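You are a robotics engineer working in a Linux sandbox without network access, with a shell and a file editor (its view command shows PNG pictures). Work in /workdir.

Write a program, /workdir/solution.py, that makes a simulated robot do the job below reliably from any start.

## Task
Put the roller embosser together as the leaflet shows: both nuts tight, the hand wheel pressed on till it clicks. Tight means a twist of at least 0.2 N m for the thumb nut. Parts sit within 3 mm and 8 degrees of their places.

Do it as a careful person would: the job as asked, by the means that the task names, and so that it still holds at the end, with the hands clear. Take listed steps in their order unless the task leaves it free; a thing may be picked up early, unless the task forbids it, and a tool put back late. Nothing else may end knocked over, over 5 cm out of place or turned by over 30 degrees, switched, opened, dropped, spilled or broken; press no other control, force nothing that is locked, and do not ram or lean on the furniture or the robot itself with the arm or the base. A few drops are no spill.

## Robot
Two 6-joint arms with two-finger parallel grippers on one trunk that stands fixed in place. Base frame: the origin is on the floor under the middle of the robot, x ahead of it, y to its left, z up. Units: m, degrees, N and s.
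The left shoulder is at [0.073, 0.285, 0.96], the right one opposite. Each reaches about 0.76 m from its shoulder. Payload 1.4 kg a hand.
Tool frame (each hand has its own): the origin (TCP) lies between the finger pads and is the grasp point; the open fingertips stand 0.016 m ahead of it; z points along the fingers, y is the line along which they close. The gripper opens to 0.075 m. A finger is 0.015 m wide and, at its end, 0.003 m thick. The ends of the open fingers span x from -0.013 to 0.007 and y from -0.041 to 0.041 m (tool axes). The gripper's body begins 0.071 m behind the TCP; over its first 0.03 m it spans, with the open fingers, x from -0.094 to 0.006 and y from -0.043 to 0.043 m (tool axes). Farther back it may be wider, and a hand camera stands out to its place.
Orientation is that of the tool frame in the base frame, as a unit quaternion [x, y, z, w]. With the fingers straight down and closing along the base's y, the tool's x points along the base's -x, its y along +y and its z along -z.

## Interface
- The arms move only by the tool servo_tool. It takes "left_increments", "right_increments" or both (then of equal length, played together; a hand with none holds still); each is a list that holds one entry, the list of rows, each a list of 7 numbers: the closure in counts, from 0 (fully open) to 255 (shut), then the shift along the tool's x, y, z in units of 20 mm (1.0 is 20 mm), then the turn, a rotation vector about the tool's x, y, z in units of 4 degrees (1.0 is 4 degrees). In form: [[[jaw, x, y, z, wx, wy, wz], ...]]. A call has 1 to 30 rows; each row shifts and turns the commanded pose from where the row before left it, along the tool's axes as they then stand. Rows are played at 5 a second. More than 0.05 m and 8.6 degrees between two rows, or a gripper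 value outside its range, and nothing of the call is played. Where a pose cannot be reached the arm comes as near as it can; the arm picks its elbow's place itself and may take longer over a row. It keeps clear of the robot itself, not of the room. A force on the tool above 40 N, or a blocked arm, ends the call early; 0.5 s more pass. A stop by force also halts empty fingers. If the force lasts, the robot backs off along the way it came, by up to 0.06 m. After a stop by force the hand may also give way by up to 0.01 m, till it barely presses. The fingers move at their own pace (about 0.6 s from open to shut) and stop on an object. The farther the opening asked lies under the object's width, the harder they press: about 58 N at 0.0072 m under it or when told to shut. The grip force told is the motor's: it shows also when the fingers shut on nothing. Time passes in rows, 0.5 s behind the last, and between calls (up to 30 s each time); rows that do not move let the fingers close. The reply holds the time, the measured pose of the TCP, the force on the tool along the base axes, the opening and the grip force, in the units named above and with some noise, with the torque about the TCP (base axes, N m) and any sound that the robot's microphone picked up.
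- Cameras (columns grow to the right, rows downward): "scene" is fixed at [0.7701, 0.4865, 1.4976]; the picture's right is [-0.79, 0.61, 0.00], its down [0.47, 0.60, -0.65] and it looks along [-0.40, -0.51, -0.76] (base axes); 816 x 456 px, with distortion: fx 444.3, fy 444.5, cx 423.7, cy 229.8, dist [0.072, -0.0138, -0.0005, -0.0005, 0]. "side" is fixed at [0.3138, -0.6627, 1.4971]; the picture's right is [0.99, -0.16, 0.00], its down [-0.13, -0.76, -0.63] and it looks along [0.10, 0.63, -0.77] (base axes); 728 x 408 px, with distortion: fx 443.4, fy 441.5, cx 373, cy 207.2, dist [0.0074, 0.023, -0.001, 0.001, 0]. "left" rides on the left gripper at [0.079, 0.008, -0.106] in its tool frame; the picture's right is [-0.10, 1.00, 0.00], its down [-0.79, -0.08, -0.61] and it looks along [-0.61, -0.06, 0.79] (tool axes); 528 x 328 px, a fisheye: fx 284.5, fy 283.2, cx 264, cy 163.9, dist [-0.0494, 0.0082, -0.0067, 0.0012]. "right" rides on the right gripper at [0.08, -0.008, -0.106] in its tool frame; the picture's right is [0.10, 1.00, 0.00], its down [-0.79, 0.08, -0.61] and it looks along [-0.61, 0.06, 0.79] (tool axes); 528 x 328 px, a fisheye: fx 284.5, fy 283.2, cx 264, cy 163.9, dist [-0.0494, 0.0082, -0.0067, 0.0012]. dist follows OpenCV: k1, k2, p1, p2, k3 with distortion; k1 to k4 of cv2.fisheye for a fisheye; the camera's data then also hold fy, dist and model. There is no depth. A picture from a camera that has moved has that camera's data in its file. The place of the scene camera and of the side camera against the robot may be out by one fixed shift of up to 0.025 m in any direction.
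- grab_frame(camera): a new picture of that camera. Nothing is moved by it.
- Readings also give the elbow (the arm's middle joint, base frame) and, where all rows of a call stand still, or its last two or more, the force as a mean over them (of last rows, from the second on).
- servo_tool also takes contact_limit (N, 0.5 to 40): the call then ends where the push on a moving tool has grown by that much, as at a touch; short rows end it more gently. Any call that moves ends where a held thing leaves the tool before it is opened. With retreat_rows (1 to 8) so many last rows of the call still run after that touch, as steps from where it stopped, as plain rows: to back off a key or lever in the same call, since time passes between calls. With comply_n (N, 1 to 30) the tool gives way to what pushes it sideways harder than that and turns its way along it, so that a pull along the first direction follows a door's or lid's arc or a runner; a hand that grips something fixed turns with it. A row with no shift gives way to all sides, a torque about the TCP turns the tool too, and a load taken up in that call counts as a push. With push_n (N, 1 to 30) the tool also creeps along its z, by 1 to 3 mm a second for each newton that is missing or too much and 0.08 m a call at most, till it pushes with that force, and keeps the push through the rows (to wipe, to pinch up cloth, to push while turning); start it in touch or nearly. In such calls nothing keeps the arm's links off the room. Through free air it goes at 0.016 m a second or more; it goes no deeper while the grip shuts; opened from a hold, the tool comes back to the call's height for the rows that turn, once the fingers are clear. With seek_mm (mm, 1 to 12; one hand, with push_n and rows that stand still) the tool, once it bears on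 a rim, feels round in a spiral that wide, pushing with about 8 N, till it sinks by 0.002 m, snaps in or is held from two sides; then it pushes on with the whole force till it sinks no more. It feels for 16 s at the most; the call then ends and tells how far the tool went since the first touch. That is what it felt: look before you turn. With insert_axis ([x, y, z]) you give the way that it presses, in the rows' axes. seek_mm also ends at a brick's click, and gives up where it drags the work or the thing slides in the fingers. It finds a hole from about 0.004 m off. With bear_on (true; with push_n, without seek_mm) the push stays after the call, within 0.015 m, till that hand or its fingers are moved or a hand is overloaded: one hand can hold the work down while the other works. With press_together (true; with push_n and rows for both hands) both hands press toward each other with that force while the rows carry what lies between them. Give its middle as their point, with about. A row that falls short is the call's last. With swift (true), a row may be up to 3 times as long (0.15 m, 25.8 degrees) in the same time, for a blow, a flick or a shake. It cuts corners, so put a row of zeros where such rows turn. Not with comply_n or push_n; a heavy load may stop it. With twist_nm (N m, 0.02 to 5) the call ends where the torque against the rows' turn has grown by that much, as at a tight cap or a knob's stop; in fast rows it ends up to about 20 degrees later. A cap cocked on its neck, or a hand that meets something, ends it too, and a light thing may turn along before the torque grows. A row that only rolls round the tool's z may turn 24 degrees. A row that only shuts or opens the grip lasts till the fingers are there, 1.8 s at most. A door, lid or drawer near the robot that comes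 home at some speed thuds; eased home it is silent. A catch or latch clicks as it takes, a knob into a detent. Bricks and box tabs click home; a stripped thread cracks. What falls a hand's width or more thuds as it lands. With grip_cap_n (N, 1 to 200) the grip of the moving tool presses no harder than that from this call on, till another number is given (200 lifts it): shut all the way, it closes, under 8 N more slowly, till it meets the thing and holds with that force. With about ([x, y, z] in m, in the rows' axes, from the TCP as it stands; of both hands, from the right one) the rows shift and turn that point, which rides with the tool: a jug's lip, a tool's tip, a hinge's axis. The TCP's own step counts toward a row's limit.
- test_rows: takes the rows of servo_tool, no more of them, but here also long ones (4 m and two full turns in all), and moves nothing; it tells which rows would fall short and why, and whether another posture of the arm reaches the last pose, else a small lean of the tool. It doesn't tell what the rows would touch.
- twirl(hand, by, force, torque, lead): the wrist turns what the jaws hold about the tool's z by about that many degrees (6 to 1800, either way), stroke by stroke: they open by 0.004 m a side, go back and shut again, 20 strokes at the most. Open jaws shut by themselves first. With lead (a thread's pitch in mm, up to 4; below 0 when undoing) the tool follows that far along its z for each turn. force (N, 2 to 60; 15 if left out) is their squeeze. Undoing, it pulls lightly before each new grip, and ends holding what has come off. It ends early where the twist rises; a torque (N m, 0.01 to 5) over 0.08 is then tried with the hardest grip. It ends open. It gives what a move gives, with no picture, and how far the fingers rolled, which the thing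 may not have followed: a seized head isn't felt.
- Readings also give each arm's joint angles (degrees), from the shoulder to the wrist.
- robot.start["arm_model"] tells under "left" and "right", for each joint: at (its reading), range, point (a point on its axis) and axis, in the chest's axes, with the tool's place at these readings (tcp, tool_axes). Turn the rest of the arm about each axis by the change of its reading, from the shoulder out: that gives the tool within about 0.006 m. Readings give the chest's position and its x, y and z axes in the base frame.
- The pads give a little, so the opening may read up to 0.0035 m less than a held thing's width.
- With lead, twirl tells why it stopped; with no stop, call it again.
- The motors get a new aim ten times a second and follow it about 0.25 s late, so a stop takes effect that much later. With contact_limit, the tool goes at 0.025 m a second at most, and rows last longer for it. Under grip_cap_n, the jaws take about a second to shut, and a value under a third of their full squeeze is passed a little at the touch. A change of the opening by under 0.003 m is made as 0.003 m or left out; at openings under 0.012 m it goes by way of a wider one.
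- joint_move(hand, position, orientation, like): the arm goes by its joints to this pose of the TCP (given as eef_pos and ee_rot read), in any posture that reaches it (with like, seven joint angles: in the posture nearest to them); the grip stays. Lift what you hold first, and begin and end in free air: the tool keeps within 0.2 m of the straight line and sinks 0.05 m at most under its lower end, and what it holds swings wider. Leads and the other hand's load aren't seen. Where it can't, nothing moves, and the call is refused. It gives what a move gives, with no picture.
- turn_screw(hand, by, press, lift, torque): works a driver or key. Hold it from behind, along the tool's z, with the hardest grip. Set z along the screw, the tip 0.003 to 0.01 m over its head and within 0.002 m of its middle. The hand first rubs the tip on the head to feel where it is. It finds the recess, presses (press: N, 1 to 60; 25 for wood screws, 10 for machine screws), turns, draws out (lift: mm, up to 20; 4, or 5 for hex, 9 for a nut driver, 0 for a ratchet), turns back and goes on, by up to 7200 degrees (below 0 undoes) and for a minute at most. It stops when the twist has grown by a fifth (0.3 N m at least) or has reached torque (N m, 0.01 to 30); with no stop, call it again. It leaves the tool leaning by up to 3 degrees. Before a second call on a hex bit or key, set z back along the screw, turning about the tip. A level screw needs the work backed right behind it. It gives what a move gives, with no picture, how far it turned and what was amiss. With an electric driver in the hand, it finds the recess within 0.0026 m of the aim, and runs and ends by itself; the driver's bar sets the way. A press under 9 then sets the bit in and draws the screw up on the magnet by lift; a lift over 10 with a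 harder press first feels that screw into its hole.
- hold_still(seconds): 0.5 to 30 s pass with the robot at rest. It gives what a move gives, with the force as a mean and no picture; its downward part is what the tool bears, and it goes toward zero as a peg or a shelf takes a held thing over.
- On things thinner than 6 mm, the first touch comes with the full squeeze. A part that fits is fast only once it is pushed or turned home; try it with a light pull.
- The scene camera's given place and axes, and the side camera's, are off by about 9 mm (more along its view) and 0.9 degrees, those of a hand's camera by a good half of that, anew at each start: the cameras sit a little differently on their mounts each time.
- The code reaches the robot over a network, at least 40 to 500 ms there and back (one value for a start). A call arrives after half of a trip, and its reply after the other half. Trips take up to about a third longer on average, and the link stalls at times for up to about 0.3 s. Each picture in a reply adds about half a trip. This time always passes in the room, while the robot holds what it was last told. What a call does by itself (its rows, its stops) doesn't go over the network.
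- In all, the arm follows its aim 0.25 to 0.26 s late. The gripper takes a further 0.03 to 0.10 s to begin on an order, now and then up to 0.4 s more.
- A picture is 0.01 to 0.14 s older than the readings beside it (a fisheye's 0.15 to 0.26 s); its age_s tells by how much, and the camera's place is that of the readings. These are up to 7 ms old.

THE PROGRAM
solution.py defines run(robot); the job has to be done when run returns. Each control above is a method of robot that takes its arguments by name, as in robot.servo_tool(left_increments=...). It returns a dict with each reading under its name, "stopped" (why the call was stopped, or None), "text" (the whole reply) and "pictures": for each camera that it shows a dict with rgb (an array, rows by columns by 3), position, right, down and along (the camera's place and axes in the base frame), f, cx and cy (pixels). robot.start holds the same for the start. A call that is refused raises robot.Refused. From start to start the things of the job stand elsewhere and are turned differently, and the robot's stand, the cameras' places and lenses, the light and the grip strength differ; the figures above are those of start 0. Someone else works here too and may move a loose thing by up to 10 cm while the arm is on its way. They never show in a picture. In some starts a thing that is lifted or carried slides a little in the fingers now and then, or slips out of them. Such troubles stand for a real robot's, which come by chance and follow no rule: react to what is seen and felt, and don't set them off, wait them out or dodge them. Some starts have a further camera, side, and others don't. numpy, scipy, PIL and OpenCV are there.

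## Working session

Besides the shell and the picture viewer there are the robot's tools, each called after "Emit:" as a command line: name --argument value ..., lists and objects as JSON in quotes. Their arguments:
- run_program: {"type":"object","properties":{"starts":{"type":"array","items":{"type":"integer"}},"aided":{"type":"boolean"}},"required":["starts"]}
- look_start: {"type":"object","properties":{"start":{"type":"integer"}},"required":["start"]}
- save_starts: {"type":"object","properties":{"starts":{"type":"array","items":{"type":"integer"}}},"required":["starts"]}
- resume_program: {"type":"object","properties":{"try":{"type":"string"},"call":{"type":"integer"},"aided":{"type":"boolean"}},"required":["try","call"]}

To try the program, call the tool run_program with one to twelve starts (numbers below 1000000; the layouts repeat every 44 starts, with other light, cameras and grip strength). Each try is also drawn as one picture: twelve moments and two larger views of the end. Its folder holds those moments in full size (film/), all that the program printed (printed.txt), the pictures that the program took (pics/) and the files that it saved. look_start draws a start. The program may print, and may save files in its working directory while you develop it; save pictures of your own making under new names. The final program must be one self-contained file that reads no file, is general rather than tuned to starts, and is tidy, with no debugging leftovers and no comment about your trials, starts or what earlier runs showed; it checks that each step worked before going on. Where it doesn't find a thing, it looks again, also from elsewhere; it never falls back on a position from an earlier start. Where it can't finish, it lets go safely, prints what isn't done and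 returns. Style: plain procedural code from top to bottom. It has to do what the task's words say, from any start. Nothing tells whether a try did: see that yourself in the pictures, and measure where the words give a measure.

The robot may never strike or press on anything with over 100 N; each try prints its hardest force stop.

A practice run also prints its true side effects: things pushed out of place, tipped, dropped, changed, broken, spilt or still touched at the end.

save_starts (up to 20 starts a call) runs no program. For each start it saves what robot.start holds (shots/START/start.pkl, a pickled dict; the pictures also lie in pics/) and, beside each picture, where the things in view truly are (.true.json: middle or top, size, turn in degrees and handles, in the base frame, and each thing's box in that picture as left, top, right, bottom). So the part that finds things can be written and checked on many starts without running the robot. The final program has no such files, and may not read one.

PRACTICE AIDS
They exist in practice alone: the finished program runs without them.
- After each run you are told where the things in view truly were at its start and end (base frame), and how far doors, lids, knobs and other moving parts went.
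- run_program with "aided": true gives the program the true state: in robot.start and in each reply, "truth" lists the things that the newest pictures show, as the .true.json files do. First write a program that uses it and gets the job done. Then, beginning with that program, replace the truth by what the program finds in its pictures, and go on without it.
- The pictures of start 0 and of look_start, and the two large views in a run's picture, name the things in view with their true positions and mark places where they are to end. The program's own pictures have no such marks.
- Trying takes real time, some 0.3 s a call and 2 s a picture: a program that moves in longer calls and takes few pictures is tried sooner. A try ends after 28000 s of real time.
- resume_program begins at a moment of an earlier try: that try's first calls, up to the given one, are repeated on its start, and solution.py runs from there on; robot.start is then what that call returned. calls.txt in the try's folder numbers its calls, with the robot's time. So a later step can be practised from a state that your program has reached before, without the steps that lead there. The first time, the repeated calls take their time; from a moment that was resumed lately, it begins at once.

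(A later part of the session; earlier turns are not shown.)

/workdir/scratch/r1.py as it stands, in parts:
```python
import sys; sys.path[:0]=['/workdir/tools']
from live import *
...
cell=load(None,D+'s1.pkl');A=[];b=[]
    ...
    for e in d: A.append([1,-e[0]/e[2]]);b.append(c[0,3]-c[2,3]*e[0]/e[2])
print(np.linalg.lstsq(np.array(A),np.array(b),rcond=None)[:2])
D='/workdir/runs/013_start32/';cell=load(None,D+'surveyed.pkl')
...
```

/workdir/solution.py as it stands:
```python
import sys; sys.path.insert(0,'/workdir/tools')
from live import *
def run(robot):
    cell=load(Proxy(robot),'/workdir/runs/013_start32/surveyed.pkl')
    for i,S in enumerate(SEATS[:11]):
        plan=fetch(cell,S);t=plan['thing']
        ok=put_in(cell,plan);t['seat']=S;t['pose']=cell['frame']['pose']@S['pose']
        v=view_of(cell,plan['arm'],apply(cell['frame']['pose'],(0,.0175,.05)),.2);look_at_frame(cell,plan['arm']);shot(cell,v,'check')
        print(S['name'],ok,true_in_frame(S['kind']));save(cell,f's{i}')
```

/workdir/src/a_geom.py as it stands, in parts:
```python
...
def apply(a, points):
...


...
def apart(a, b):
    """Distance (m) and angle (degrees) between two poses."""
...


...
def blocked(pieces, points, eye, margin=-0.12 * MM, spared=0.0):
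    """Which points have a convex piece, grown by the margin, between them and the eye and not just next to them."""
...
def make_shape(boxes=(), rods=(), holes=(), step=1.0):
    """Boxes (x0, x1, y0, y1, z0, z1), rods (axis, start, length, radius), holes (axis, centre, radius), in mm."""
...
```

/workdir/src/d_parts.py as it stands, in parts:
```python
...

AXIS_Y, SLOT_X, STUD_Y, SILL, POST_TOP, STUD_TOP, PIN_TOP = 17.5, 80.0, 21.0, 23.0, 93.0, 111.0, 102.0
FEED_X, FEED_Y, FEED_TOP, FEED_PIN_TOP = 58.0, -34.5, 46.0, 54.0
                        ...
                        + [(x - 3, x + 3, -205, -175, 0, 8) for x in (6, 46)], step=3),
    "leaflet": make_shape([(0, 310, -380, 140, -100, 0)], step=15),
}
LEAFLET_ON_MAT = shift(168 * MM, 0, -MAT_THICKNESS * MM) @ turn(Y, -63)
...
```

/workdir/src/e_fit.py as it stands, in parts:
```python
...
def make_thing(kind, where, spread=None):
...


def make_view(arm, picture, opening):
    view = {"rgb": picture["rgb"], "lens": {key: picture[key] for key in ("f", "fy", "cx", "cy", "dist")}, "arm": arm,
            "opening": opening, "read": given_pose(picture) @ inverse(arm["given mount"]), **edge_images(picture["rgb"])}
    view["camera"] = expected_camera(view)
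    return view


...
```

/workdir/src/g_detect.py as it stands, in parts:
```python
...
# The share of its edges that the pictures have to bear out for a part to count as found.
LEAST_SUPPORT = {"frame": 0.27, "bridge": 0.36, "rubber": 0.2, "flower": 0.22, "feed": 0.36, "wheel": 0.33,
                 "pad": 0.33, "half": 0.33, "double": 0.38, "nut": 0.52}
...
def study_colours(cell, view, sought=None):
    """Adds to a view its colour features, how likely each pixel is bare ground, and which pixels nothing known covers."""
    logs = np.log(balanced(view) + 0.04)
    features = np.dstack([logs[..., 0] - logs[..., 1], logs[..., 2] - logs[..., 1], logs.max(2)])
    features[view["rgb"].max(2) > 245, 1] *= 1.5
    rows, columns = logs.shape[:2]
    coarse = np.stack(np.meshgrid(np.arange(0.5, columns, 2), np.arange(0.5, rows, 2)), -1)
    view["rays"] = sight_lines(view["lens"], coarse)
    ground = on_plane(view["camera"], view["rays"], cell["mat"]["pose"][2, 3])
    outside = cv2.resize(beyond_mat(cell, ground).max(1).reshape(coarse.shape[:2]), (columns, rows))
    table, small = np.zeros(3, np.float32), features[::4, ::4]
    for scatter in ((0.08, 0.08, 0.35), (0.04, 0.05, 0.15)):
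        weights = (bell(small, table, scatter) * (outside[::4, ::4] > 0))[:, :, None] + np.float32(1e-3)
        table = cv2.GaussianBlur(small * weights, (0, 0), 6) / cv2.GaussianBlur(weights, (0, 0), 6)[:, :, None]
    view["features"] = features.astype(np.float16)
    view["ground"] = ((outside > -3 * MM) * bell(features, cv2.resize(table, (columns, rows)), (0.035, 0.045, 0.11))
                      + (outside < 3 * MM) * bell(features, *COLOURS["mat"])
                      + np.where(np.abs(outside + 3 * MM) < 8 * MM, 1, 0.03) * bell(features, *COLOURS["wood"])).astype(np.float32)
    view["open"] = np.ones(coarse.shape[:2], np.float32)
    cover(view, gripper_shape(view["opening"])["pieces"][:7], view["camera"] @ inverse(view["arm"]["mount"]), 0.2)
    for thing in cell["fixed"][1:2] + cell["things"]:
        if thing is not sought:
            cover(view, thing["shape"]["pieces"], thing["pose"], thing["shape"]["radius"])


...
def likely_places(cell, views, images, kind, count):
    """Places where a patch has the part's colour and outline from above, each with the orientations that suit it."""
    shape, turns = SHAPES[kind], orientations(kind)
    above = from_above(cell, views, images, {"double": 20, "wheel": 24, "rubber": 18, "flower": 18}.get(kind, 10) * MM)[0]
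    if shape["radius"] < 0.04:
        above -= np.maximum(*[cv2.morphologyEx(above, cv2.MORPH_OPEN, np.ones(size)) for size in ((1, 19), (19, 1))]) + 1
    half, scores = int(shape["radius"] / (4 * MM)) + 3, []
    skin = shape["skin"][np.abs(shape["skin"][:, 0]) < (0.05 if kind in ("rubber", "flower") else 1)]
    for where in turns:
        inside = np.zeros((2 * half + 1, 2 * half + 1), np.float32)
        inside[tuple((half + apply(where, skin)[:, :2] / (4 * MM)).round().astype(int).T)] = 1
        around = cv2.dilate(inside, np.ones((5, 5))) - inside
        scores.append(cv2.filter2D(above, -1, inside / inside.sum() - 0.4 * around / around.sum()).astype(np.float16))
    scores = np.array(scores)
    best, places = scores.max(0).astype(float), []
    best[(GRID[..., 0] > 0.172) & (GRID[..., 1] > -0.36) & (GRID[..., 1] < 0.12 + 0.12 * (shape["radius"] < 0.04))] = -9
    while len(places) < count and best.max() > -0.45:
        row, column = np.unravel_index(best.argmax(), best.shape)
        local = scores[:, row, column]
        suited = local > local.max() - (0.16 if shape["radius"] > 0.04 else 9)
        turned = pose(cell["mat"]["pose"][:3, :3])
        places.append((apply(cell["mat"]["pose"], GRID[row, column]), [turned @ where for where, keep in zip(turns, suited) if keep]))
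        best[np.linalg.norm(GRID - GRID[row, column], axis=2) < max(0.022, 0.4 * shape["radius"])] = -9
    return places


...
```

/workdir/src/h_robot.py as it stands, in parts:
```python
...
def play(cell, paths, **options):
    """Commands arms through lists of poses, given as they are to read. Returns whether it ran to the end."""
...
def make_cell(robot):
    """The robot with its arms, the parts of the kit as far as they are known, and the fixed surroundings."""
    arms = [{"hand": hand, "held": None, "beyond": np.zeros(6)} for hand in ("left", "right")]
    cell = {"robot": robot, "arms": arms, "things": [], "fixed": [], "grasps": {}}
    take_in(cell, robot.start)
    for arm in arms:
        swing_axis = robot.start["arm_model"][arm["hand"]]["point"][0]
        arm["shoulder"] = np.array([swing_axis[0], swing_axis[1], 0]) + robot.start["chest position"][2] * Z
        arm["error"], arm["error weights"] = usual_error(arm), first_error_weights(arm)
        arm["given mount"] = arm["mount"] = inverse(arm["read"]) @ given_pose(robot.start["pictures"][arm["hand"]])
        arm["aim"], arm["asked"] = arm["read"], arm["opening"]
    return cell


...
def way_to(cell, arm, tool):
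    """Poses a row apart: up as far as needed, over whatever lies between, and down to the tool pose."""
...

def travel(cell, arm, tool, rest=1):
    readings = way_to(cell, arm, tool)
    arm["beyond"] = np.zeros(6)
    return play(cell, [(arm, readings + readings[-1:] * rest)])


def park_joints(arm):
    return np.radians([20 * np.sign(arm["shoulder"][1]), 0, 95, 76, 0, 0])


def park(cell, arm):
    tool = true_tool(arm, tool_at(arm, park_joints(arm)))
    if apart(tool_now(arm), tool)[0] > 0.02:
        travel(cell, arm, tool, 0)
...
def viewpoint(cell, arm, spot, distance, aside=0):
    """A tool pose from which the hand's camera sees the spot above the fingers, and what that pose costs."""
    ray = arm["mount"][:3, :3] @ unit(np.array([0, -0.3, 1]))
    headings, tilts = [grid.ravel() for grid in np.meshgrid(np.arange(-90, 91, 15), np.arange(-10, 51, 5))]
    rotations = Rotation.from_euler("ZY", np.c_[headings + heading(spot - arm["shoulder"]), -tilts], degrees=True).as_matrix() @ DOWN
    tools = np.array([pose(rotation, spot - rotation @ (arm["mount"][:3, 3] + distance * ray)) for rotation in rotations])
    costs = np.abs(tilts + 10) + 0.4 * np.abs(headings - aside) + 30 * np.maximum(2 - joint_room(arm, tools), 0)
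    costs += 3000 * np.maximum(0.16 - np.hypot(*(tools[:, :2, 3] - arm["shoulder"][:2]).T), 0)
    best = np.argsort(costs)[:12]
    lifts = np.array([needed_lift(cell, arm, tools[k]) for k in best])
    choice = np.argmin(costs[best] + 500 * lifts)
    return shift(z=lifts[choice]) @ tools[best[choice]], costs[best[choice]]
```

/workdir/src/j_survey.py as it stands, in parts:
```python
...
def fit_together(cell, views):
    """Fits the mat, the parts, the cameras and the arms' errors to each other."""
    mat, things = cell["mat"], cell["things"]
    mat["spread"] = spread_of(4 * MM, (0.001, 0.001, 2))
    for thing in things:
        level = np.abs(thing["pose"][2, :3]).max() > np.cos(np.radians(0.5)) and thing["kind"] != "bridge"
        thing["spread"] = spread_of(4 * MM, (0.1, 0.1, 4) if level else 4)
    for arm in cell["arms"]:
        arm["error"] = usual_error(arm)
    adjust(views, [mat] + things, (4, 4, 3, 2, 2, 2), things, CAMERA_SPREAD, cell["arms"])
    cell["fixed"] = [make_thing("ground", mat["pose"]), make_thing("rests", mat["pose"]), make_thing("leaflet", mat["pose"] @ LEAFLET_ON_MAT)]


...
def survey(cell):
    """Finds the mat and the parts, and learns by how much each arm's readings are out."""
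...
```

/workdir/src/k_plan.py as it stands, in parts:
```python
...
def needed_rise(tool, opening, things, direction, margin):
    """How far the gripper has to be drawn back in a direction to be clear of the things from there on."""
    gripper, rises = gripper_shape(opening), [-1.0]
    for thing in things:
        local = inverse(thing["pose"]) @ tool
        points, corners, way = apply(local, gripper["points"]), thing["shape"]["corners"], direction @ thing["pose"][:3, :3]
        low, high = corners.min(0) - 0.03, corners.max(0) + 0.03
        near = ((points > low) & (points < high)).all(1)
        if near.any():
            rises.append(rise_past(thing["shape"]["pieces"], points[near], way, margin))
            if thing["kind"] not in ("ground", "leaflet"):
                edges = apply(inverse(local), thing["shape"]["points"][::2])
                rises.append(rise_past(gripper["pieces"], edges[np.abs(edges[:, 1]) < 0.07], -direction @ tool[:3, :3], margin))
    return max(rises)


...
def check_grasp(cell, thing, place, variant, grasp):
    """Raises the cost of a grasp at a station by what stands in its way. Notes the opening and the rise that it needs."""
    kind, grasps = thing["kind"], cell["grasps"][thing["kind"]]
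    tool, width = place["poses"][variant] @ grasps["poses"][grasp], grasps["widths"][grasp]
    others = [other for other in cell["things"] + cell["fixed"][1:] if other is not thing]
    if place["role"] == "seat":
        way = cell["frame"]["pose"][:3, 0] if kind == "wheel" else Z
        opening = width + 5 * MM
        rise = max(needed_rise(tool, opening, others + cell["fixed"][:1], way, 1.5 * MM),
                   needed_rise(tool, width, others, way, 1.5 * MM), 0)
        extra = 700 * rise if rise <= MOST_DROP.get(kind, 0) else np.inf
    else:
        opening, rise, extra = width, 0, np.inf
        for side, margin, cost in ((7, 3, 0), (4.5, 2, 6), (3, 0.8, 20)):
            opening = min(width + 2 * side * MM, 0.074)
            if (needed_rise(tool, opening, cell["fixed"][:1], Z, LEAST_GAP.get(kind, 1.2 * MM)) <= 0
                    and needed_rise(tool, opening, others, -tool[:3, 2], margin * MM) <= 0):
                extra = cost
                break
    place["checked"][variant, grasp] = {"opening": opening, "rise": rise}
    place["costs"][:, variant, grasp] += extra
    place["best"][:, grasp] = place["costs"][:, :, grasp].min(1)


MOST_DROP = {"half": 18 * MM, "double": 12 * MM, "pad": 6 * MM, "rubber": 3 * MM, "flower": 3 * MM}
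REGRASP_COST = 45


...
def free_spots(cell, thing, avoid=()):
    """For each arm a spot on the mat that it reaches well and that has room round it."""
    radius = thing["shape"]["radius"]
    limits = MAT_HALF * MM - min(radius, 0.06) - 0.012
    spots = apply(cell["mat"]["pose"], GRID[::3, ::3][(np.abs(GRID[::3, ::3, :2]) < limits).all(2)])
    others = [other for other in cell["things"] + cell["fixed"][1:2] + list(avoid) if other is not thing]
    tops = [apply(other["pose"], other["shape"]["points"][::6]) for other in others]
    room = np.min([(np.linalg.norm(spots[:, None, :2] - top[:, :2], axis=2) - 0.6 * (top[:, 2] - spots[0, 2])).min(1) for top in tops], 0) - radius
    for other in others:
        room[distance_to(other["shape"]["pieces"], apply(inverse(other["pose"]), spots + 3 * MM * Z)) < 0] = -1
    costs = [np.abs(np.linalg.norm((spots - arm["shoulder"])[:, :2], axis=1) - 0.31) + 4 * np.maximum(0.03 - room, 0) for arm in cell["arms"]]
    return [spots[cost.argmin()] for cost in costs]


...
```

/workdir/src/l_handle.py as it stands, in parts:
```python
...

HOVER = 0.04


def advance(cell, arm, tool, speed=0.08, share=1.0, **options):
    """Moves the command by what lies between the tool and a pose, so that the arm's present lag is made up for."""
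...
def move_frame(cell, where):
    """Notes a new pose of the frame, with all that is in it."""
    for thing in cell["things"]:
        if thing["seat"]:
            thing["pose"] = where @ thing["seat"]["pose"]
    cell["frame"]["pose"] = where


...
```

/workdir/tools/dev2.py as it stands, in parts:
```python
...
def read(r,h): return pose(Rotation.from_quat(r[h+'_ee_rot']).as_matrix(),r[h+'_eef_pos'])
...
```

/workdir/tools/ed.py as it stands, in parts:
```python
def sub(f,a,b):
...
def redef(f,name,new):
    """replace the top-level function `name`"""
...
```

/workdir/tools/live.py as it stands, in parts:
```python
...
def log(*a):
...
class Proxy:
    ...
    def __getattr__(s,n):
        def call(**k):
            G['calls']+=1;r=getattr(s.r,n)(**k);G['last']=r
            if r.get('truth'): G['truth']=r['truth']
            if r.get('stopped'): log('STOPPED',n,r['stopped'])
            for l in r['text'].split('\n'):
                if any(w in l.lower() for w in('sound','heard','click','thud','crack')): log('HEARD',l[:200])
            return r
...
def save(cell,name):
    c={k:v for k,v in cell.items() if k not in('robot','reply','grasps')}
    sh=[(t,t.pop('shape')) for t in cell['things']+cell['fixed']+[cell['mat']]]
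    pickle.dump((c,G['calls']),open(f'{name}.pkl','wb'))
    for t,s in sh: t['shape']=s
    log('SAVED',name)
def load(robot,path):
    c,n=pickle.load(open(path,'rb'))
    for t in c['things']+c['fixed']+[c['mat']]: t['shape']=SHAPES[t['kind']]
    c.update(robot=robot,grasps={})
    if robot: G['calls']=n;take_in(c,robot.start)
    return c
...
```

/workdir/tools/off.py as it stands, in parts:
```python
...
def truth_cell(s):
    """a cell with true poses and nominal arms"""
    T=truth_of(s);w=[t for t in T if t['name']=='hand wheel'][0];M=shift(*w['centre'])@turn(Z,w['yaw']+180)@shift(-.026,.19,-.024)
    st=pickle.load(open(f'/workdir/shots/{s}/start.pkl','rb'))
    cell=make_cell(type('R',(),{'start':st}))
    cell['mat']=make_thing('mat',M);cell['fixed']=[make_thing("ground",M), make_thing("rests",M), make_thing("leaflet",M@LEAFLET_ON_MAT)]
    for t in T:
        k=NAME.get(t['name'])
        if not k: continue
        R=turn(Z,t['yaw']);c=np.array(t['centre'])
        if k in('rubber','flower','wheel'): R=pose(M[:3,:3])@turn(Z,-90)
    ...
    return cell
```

View /workdir/scratch/a.png

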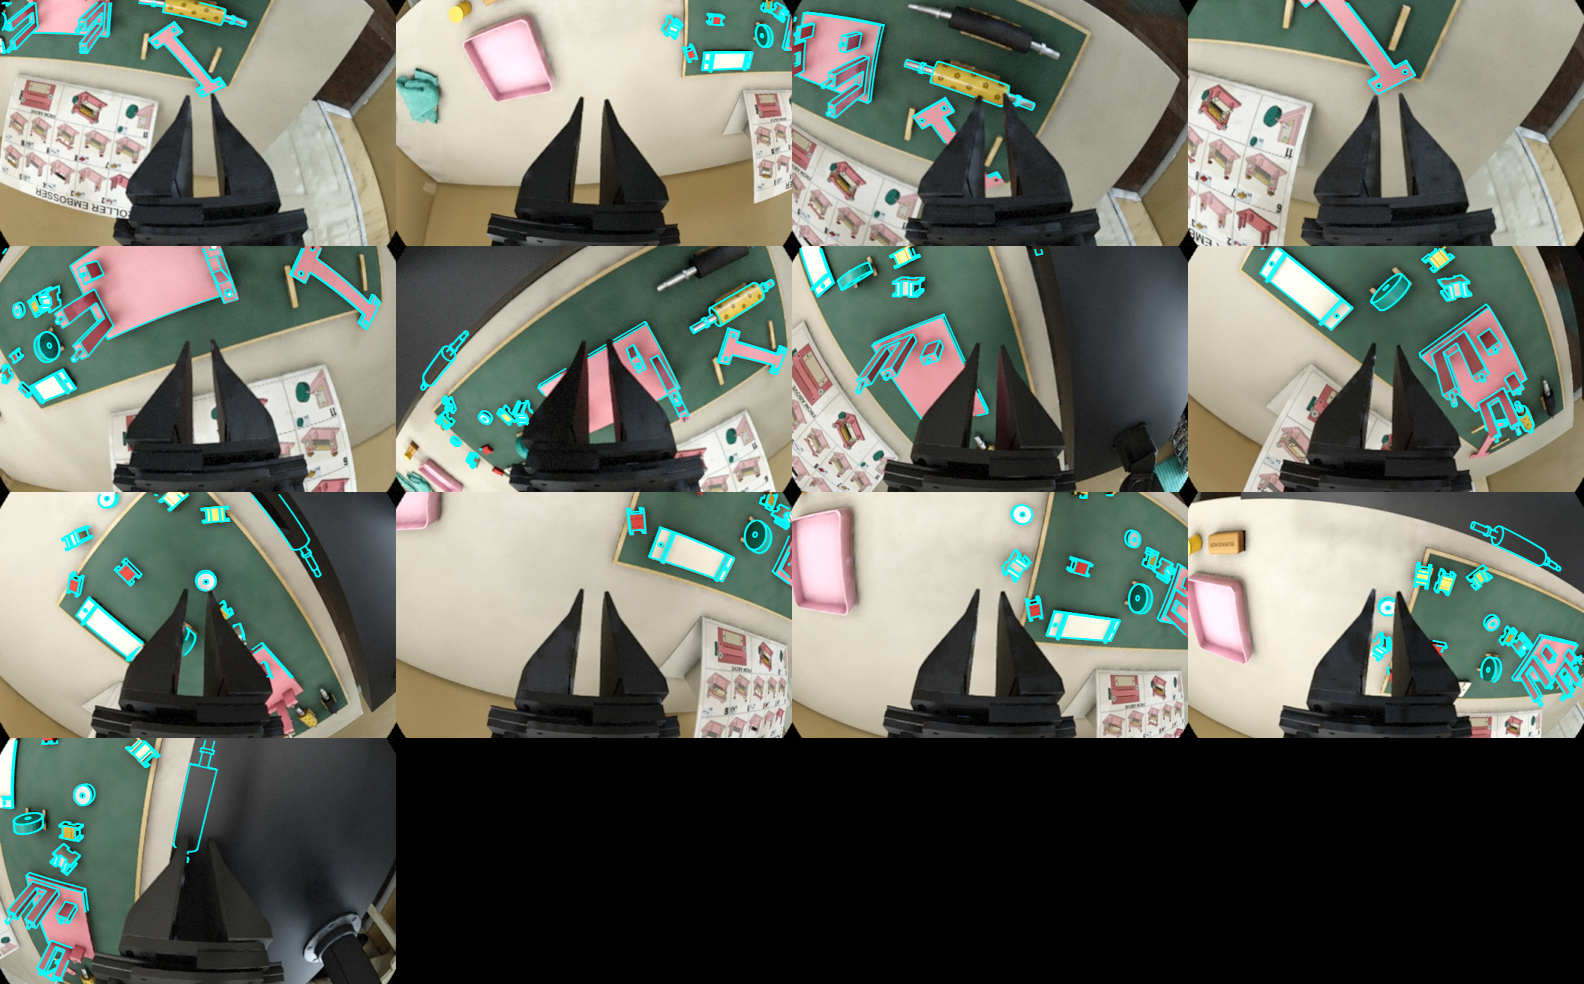

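```bash
cd /workdir && export OMP_NUM_THREADS=1 OPENBLAS_NUM_THREADS=1 && sed -i 's/^print(np.linalg.lstsq(np.array(A),np.array(b),rcond=None)\[:2\])/print(np.linalg.lstsq(np.array(A),np.array(b),rcond=None)[0]*1000);sys.exit()/' scratch/r1.py && python3 scratch/r1.py | tail -1 && python3 - <<'E'
import sys; sys.path.insert(0,'/workdir/tools')
from ed import *
sub('d_parts.py','''    "leaflet": make''','''    "stand": make_shape([(-100, 163, -450, 450, 835, 863)], step=12),
    "leaflet": make''')
sub('d_parts.py','SILL, POST_TOP, STUD_TOP, PIN_TOP = 17.5, 80.0, 21.0, 23.0,','SILL, POST_TOP, STUD_TOP, PIN_TOP = 17.5, 80.0, 21.0, 23.5,')
sub('g_detect.py','''    for thing in cell["fixed"][1:2] + cell["things"]:''','''    for thing in [cell["rests"], STAND] + cell["things"]:''')
sub('g_detect.py','''    if shape["radius"] < 0.04:
        above -= np.maximum(*[cv2.morphologyEx(above, cv2.MORPH_OPEN, np.ones(size)) for size in ((1, 19), (19, 1))]) + 1
''','''    if kind not in ("frame", "bridge"):
        length = 19 if shape["radius"] < 0.04 else 45
        above -= np.maximum(*[cv2.morphologyEx(above, cv2.MORPH_OPEN, np.ones(size)) for size in ((1, length), (length, 1))]) + 1
''')
sub('g_detect.py','"rubber": 0.2,','"rubber": 0.23,')
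sub('e_fit.py','''def make_view(''','''STAND = make_thing("stand", np.eye(4))


def make_view(''')
sub('e_fit.py','''    for other in others:
        near''','''    for other in list(others) + [STAND] * int(eye[0] < 0.17):
        near''')
sub('j_survey.py','''    cell["fixed"] = [make_thing("ground", mat["pose"]), make_thing("rests", mat["pose"]), make_thing("leaflet", mat["pose"] @ LEAFLET_ON_MAT)]''',
'''    cell["ground"], cell["rests"] = make_thing("ground", mat["pose"]), make_thing("rests", mat["pose"])
    cell["leaflet"] = make_thing("leaflet", mat["pose"] @ LEAFLET_ON_MAT)''')
s=open('/workdir/src/k_plan.py').read()
s=s.replace('cell["fixed"][1:2]','[cell["rests"]]').replace('cell["fixed"][1:]','[cell["rests"], cell["leaflet"]]').replace('cell["fixed"][:1]','[cell["ground"]]')
open('/workdir/src/k_plan.py','w').write(s)
sub('k_plan.py','''    place["checked"][variant, grasp] =''','''        eye = apply(tool, cell["arms"][0]["mount"][:3, 3] * (1, 0, 1) - HOVER * Z)
        extra += 40 * blocked(STAND["shape"]["pieces"], place["poses"][0][None, :3, 3] - 0.015 * X, eye)[0]
    if needed_rise(tool, opening, [STAND], Z, 0.012) > 0:
        extra = np.inf
    place["checked"][variant, grasp] =''')
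sub('k_plan.py','not in ("ground", "leaflet")','not in ("ground", "leaflet", "stand")')
sub('k_plan.py','REGRASP_COST = 45','REGRASP_COST = 45\nHOVER = 0.04')
sub('l_handle.py','HOVER = 0.04\n\n\n','')
sub('h_robot.py',', "fixed": [], "grasps"',', "grasps"')
sub('h_robot.py','''    for thing in cell["things"]:
        if thing is not arm["held"]:''','''    floor = np.maximum(floor, (points[:, 0] < 0.172) * (0.88 - cell["mat"]["pose"][2, 3]))
    for thing in cell["things"]:
        if thing is not arm["held"]:''')
redef('h_robot.py','travel','''
def travel(cell, arm, tool, rest=1):
    """Takes the tool to a pose over whatever lies between. Returns whether it got there."""
    for _ in range(3):
        readings = way_to(cell, arm, tool)
        arm["beyond"] = np.zeros(6)
        finished = play(cell, [(arm, readings + readings[-1:] * rest)])
        distance, angle = apart(arm["aim"], arm["read"])
        if finished and distance < 0.02 and angle < 6:
            return True
        arm["aim"] = arm["read"]
    return False
''')
sub('h_robot.py','''    best = np.argsort(costs)[:12]''','''    eyes = tools[:, :3, :3] @ arm["mount"][:3, 3] + tools[:, :3, 3]
    costs += 60 * blocked(STAND["shape"]["pieces"], eyes, spot - 0.05 * X)
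    best = np.argsort(costs)[:12]''')
sub('/workdir/tools/live.py',"cell['things']+cell['fixed']+[cell['mat']]]","cell['things']+[cell[k] for k in('mat','ground','rests','leaflet')]]")
sub('/workdir/tools/live.py',"c['things']+c['fixed']+[c['mat']]:","c['things']+[c[k] for k in('mat','ground','rests','leaflet')]:")
sub('/workdir/tools/live.py',"""            if r.get('stopped')""","""            if n=='servo_tool':
                for l in r['text'].split('\\n'):
                    if not l.startswith(('time_s','left_','right_','left ','right ','chest','stopped')) and l.strip(): log('NOTE',l[:200])
            if r.get('stopped')""")
sub('/workdir/tools/off.py',"""cell['fixed']=[make_thing("ground",M), make_thing("rests",M), make_thing("leaflet",M@LEAFLET_ON_MAT)]""","""cell.update(ground=make_thing("ground",M),rests=make_thing("rests",M),leaflet=make_thing("leaflet",M@LEAFLET_ON_MAT))""")
sub('/workdir/solution.py',"cell=load(Proxy(robot),'/workdir/runs/013_start32/surveyed.pkl')","cell=make_cell(Proxy(robot));survey(cell);save(cell,'surveyed');log([(t['kind'],round(float(t['support']),2)) for t in cell['things']])")
E
python3 scratch/t7.py 32 16 19 1| cut -c1-200
```

```text
[164.32 855.21]
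32 16s mat 0.96 [-0.18  1.09 -2.1 ] fra 58 bri 68 rub 42 flo 50 fee 69 whe 63 pad 54 54 hal 52 55 48 50 dou 49 48 nut 80 72
16 19s mat 0.94 [-0.26 -0.65 -2.7 ] fra 58 bri 65 rub 39 flo 42 fee 68 whe 57 pad 51 59 hal 49 52 47 45 dou 51 !!MISSING nut 81 75
19 18s mat 0.93 [ 0.01  1.02 -3.  ] fra 56 bri 60 rub 35 flo 46 fee 66 whe 53 pad 48 48 hal 49 45 45 41 dou 46 !!MISSING nut 77 71
1 17s mat 0.94 [ 1.99 -1.16 -0.09] fra 57 bri 63 rub 34 flo 48 fee 62 whe 61 pad 49 59 hal 54 53 50 52 dou 50 49 nut 79 61
```

Emit:
run_program --starts '[32]' --aided true

```text
start 32: the program ran to its end; ended at 505 s after 353 calls; force stops 0; side effects: em middle0 on the floor; picture: runs/018_start32/film.png
truly, at the start (base frame, m): embosser frame middle [0.353, 0.16, 0.805], turned -90.0 degrees; half bearing middle [0.219, -0.142, 0.756], turned -126.0 degrees; double bearing middle [0.314, 0.01, 0.764], turned -115.0 degrees; half bearing middle [0.24, -0.192, 0.756], turned -90.0 degrees; spring pad middle [0.354, -0.165, 0.755], turned -3.0 degrees; half bearing middle [0.239, -0.226, 0.756], turned 92.0 degrees; double bearing middle [0.369, -0.257, 0.755], turned -115.0 degrees; half bearing middle [0.306, -0.03, 0.756], turned -90.0 degrees; spring pad middle [0.43, -0.217, 0.755], turned 112.0 degrees; rubber roller middle [0.254, 0.39, 0.764], turned 0.0 degrees; flower roller middle [0.331, 0.4, 0.764], turned -180.0 degrees; top bridge middle [0.451, 0.424, 0.752], turned 49.0 degrees; feed plate middle [0.45, -0.12, 0.762], turned -90.0 degrees; thumb nut middle [0.287, -0.082, 0.754], turned -113.0 degrees; thumb nut middle [0.3, -0.26, 0.745], turned -12.0 degrees; hand wheel middle [0.376, -0.04, 0.773], turned -180.0 degrees
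truly, at the end (base frame, m): embosser frame middle [0.353, 0.16, 0.805], turned -90.0 degrees; half bearing middle [0.245, -0.051, 0.756], turned -2.0 degrees; double bearing middle [-0.076, 0.725, 0.009], turned 64.0 degrees; half bearing middle [0.24, -0.022, 0.756], turned -1.0 degrees; half bearing middle [0.423, -0.425, 0.747], turned 65.0 degrees; double bearing middle [0.337, -0.259, 0.749], turned 12.0 degrees; half bearing middle [0.37, 0.24, 0.816], turned -90.0 degrees; spring pad middle [0.37, 0.08, 0.817], turned 90.0 degrees; rubber roller middle [0.364, 0.149, 0.778], turned 0.0 degrees; flower roller middle [0.377, 0.158, 0.805], turned 0.0 degrees; top bridge middle [0.371, 0.156, 0.863], turned -90.0 degrees; feed plate middle [0.45, -0.12, 0.762], turned -90.0 degrees; thumb nut middle [0.287, -0.082, 0.754], turned -113.0 degrees; thumb nut middle [0.3, -0.26, 0.745], turned -12.0 degrees; hand wheel middle [0.376, -0.04, 0.773], turned 180.0 degrees; embosser board middle [0.35, 0.15, 0.748], turned -90.0 degrees
lower half bearing True []
lower half bearing False [(array([  8.,  11., 120.]), 38, 146.0)]
rubber roller True [(array([11., 12., 29.]), 90, 0.0)]
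double bearing True [(array([  3.,  28., 114.]), 6, -113.0)]
double bearing False [(array([ 11.,  14., 111.]), 59, -35.0)]
flower roller True [(array([ 2., 24., 56.]), 90, -4.0)]
upper half bearing True [(array([-80.,  17.,  67.]), 176, -90.0)]
upper half bearing True [(array([-80.,  17.,  67.]), 176, -90.0)]
spring pad False [(array([-81.,  20.,  91.]), 60, 86.0)]
spring pad True [(array([-81.,  20.,  91.]), 60, 86.0), (array([80., 17., 68.]), 7, 90.0)]
top bridge False [(array([  4.,  18., 114.]), 0, -90.0)]
```

```bash
cd /workdir; ls; ls src tools scratch; wc -l src/*.py tools/*.py; cat solution.py; cat runs/018_start32/log.txt | head -80
```

```text
pics
runs
scratch
shots
solution.py
src
start0
tools
scratch:
a.png
b.png
ba.py
ba2.py
ba3.pkl
ba3.py
cal.pkl
cal.py
cal10.pkl
cal14.pkl
cal16.pkl
cal2.py
cal20.pkl
cal26.pkl
cal28.pkl
cal3.py
cams.pkl
col.pkl
col.py
d1.png
d12.png
d16.png
d19.png
d26.png
d28.png
d3.png
d32.png
d37.png
d39.png
d6.png
d9.png
fing.pkl
fing.py
fing2.py
gam.py
k2.py
k3.py
kin.py
m0.png
m1.png
m2.png
m3.png
o1.txt
o2.txt
p1.py
r1.py
rect.py
t1.py
t10.py
t2.py
t3.py
t4.py
t5.py
t6.py
t7.py
t8.py
t9.py

src:
a_geom.py
b_track.py
c_arm.py
d_parts.py
e_fit.py
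f_find.py
g_detect.py
h_robot.py
j_survey.py
k_plan.py
l_handle.py
m_seat.py

tools:
__pycache__
cam.py
crop.py
dev.py
dev2.py
ed.py
lib.py
live.py
off.py
sheet.py
truth.py
   189 src/a_geom.py
   102 src/b_track.py
    93 src/c_arm.py
   101 src/d_parts.py
   188 src/e_fit.py
    93 src/f_find.py
   242 src/g_detect.py
   179 src/h_robot.py
   156 src/j_survey.py
   259 src/k_plan.py
   117 src/l_handle.py
    68 src/m_seat.py
    30 tools/cam.py
     9 tools/crop.py
    35 tools/dev.py
    41 tools/dev2.py
    10 tools/ed.py
     5 tools/lib.py
    72 tools/live.py
    58 tools/off.py
    12 tools/sheet.py
    12 tools/truth.py
  2071 total
import sys; sys.path.insert(0,'/workdir/tools')
from live import *
def run(robot):
    cell=make_cell(Proxy(robot));survey(cell);save(cell,'surveyed');log([(t['kind'],round(float(t['support']),2)) for t in cell['things']])
    for i,S in enumerate(SEATS[:11]):
        plan=fetch(cell,S);t=plan['thing']
        ok=put_in(cell,plan);t['seat']=S;t['pose']=cell['frame']['pose']@S['pose']
        v=view_of(cell,plan['arm'],apply(cell['frame']['pose'],(0,.0175,.05)),.2);look_at_frame(cell,plan['arm']);shot(cell,v,'check')
        print(S['name'],ok,true_in_frame(S['kind']));save(cell,f's{i}')
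[24] SAVED surveyed
[24] [('frame', 0.57), ('bridge', 0.68), ('rubber', 0.42), ('flower', 0.49), ('feed', 0.69), ('wheel', 0.62), ('pad', 0.52), ('pad', 0.53), ('half', 0.52), ('half', 0.54), ('half', 0.51), ('half', 0.53), ('double', 0.49), ('double', 0.5), ('nut', 0.81), ('nut', 0.73)]
[24] PLAN lower half bearing right cost 72 moves 2 rise 0.0 1.9s
[26] hover True 0.59 [ 0.95 -0.18  0.13 -0.    0.    0.45] beyond [-0.21 -1.28 -0.22 -0.26 -0.03  0.  ]
[32] took 0.0181
[34] look F0.67 P0.58/366 slip [-0.43  0.19  1.67 -0.17  0.66  0.16] at [  0.84  -0.06 101.03  -0.29  -0.5   -0.66] true []
[38]    r0.0 [-1.33  0.31 94.82  0.32  0.53  0.22] [-0.4, 0.6, 0.2]
[39]    r0.0 [-0.38  0.06 90.61  0.24  0.46  0.2 ] [0.3, 0.2, 0.1]
[40]    r0.0 [-0.46  0.56 86.53  0.32  0.53  0.22] [2.0, 3.0, 0.1]
[41]    r0.0 [-0.11 -0.7  82.3   0.23  0.44  0.28] [-0.6, -0.9, 0.4]
[42]    r0.0 [-0.86  0.38 78.1   0.24  0.45  0.2 ] [0.2, -1.0, 0.7]
[43]    r0.0 [-0.71  0.04 73.68  0.14  0.36  0.26] [-1.3, -0.6, 0.5]
[44]    r0.0 [-0.18  0.53 69.4   0.23  0.44  0.28] [0.6, 1.2, -0.2]
[45]    r0.0 [-0.54 -0.1  65.08  0.22  0.44  0.28] [-1.0, -0.2, -0.2]
[46]    r0.0 [-0.4   0.28 60.69  0.23  0.44  0.28] [0.4, 0.3, -0.2]
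[47]    r0.0 [-0.86  0.56 56.38  0.22  0.44  0.28] [0.9, 2.0, 0.0]
[48]    r0.0 [-0.73  1.15 52.1   0.32  0.53  0.22] [-0.2, -0.3, 1.0]
[49]    r0.0 [ 0.12  0.3  47.88  0.23  0.44  0.28] [-0.8, -0.6, -0.2]
[50]    r0.0 [-0.42  0.57 42.96  0.14  0.36  0.26] [0.2, -0.2, 0.4]
[51]    r0.0 [-0.39  0.46 38.67  0.22  0.44  0.28] [0.0, 0.2, 0.0]
[52]    r0.0 [-0.16  0.43 34.46  0.22  0.44  0.28] [0.5, 2.3, -0.1]
[53]    r0.0 [-0.6   0.92 29.66  0.22  0.44  0.28] [-0.3, -0.1, 0.6]
[54]    r0.0 [-0.78  0.92 24.96  0.29  0.53  0.37] [-0.7, -0.1, 1.0]
[55]    r0.0 [-0.13 -0.03 20.44  0.2   0.44  0.44] [0.4, -1.3, -0.3]
[56]    r0.0 [-0.22  1.04 16.76  0.24  0.61  0.2 ] [-0.5, 0.9, 1.2]
[57]    r0.0 [-0.25  0.2  12.83  0.22  0.44  0.28] [-0.5, 0.5, 0.2]
[58]    r0.0 [-0.03  1.3   8.96  0.32  0.53  0.22] [-0.2, 0.1, 1.3]
[59]    r0.0 [0.44 1.13 4.73 0.14 0.36 0.26] [-2.3, -3.8, 1.1]
[60]    r0.0 [-1.06  0.4   0.4   0.1   0.53  0.51] [1.3, -0.2, 1.3]
[65] SAVED s0
[65] PLAN lower half bearing right cost 82 moves 2 rise 0.0 1.4s
[67] hover True 0.58 [ 0.96 -0.    0.04  0.   -0.   -0.57] beyond [-1.34  0.03 -0.08 -0.08  0.17  0.24]
[72] took 0.0181
[74] look F0.64 P0.58/388 slip [ 0.39  0.3   1.63 -0.2   3.45  0.07] at [  1.91   0.04 101.69  -1.    -2.92  -0.66] true []
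[78] look F0.66 P0.60/387 slip [ 0.2   0.29  1.69 -0.23  2.93 -0.16] at [-1.41  0.08 98.56  0.12  0.6   0.08] true []
[82]    r0.0 [-1.09  1.53 95.17  0.09  0.3   0.02] [0.5, 0.7, -2.2]
[83]    r0.0 [-0.82  0.15 88.65  0.11  0.2   0.25] [-2.1, -3.5, 0.3]
[84]    r0.0 [-0.66  0.44 83.05  0.14  0.2   0.09] [0.3, -0.7, 0.7]
[85]    r0.0 [-0.3   0.24 76.65  0.14  0.2   0.09] [-0.5, 0.4, -0.3]
[86]    r0.0 [-1.13  0.75 70.44  0.14  0.2   0.09] [0.1, 0.2, 0.8]
[87]    r0.0 [-1.17  0.85 64.53  0.14  0.2   0.09] [0.5, -0.2, 0.5]
[88]    r0.0 [-0.57  0.22 58.32  0.02 -0.02  0.08] [-0.4, -1.3, -0.1]
[89]    r0.0 [-0.46  0.55 52.33  0.14  0.2   0.09] [0.5, 0.4, 0.8]
[90]    r0.0 [-0.67  0.95 45.42  0.05  0.13  0.08] [-0.7, -0.8, -0.2]
[91]    r0.0 [-1.22  1.47 39.41  0.14  0.2   0.09] [0.0, 1.3, 0.2]
[92]    r0.0 [-1.04  1.45 33.    0.04  0.13  0.08] [1.6, 3.2, -1.6]
[93]    r0.0 [-0.68  0.87 25.9   0.04  0.13  0.08] [-1.4, -3.1, 0.1]
[94]    r0.0 [-0.11  1.   18.2   0.04  0.13  0.08] [-1.7, -3.2, 1.0]
[95]    r0.0 [-0.46  1.07 13.79  0.04  0.13  0.08] [0.3, -1.2, 1.7]
[96]    r0.0 [-0.46  0.67 13.49  0.04  0.13  0.08] [0.1, -2.5, 2.8]
[97]    r1.5 [-0.18  0.29 13.79  0.11  0.2   0.25] [1.2, 2.4, 3.8]
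[98]    r2.5 [ 0.74  1.17 13.71  0.05  0.14  0.08] [1.8, 4.2, 2.9]
[99]    r3.5 [ 0.3   0.22 13.5   0.2   0.26  0.26] [1.2, 3.0, 2.9]
[100]    r4.5 [ 1.5   0.67 13.64  0.48  0.3   0.14] [1.5, 5.2, 2.8]
[101]    r5.5 [ 2.83 -1.32 13.84  0.49  0.06  0.31] [2.3, 4.1, 2.9]
[102]    r6.5 [ 5.66 -3.5  13.33  0.13 -0.61  0.33] [0.4, 2.4, 3.0]
[107] SAVED s1
[107] PLAN rubber roller left cost 40 moves 1 rise 0.0 8.1s
[110] hover True 0.40 [ 0.52 -0.15  0.16 -0.03  0.    0.35] beyond [-0.7  -0.42 -0.18 -0.02  0.09 -0.12]
[114] took 0.0292
[116] look F0.54 P0.46/565 slip [-1.29 -0.16  0.24 -0.   -1.22  0.12] at [-4.59 -0.18 68.49 -0.02  1.47 -0.9 ] true [(array([ 5. ,  0.5, 69.5]), 90)]
[121] look F0.56 P0.49/444 slip [-1.31 -0.13  0.42 -0.   -1.03  0.2 ] at [ 0.75 -1.05 16.48  0.65 -0.44 -0.03] true [(array([10. , -0.5, 18.5]), 88)]
[125]    r0.0 [ 1.43  1.03  5.67  0.16 -0.3  -0.14] [-0.2, -0.3, -2.1]
[126]    r0.0 [ 0.6   0.44 -0.82  0.08 -0.19  0.01] [-2.0, 0.1, -0.9]
[131] SAVED s2
[131] PLAN double bearing left cost 6 moves 1 rise 0.5 0.3s
[133] hover True 0.57 [ 0.08 -0.61 -0.2  -0.02 -0.01  0.02] beyond [-0.59  0.13 -0.71  0.27 -0.07  0.04]
[140] took 0.0185
[142] look F0.58 P0.56/532 slip [ 0.03  0.01  0.01  0.37 -0.56  0.08] at [ 1.7   0.25 63.11  0.78 -0.07 -0.13] true [(array([ 2. ,  1.5, 63.5]), 0)]
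[146]    r0.0 [-0.5   0.5  55.99  0.22  0.07 -0.13] [-0.9, -0.3, 0.8]
[147]    r0.0 [-0.7  -0.12 49.94  0.11  0.07 -0.13] [0.0, 0.1, -0.1]
[148]    r0.0 [-0.17  0.16 43.92  0.1   0.06 -0.13] [0.5, -0.1, 0.8]
[149]    r0.0 [-0.38  0.23 38.91  0.1   0.07 -0.13] [0.9, 0.0, 1.1]
[150]    r0.0 [-0.37  0.1  33.5   0.1   0.07 -0.13] [-0.4, 0.6, 0.9]
[151]    r0.0 [-0.57 -0.01 27.59  0.1   0.07 -0.13] [0.5, 0.9, 0.7]
[152]    r0.0 [-0.77  0.17 21.68  0.1   0.07 -0.13] [0.2, -0.7, 1.7]
[153]    r0.0 [-0.55  0.04 15.96  0.09  0.07 -0.13] [0.4, -0.2, 0.0]
[154]    r0.0 [-0.44  0.21 10.85  0.09  0.07 -0.13] [1.2, -0.4, 0.3]
[155]    r0.0 [-0.75  0.18  5.44  0.09  0.07 -0.13] [0.4, -0.9, 1.4]
[156]    r0.0 [-0.54  0.3   3.93  0.09  0.07 -0.13] [0.5, -0.4, 0.3]
```

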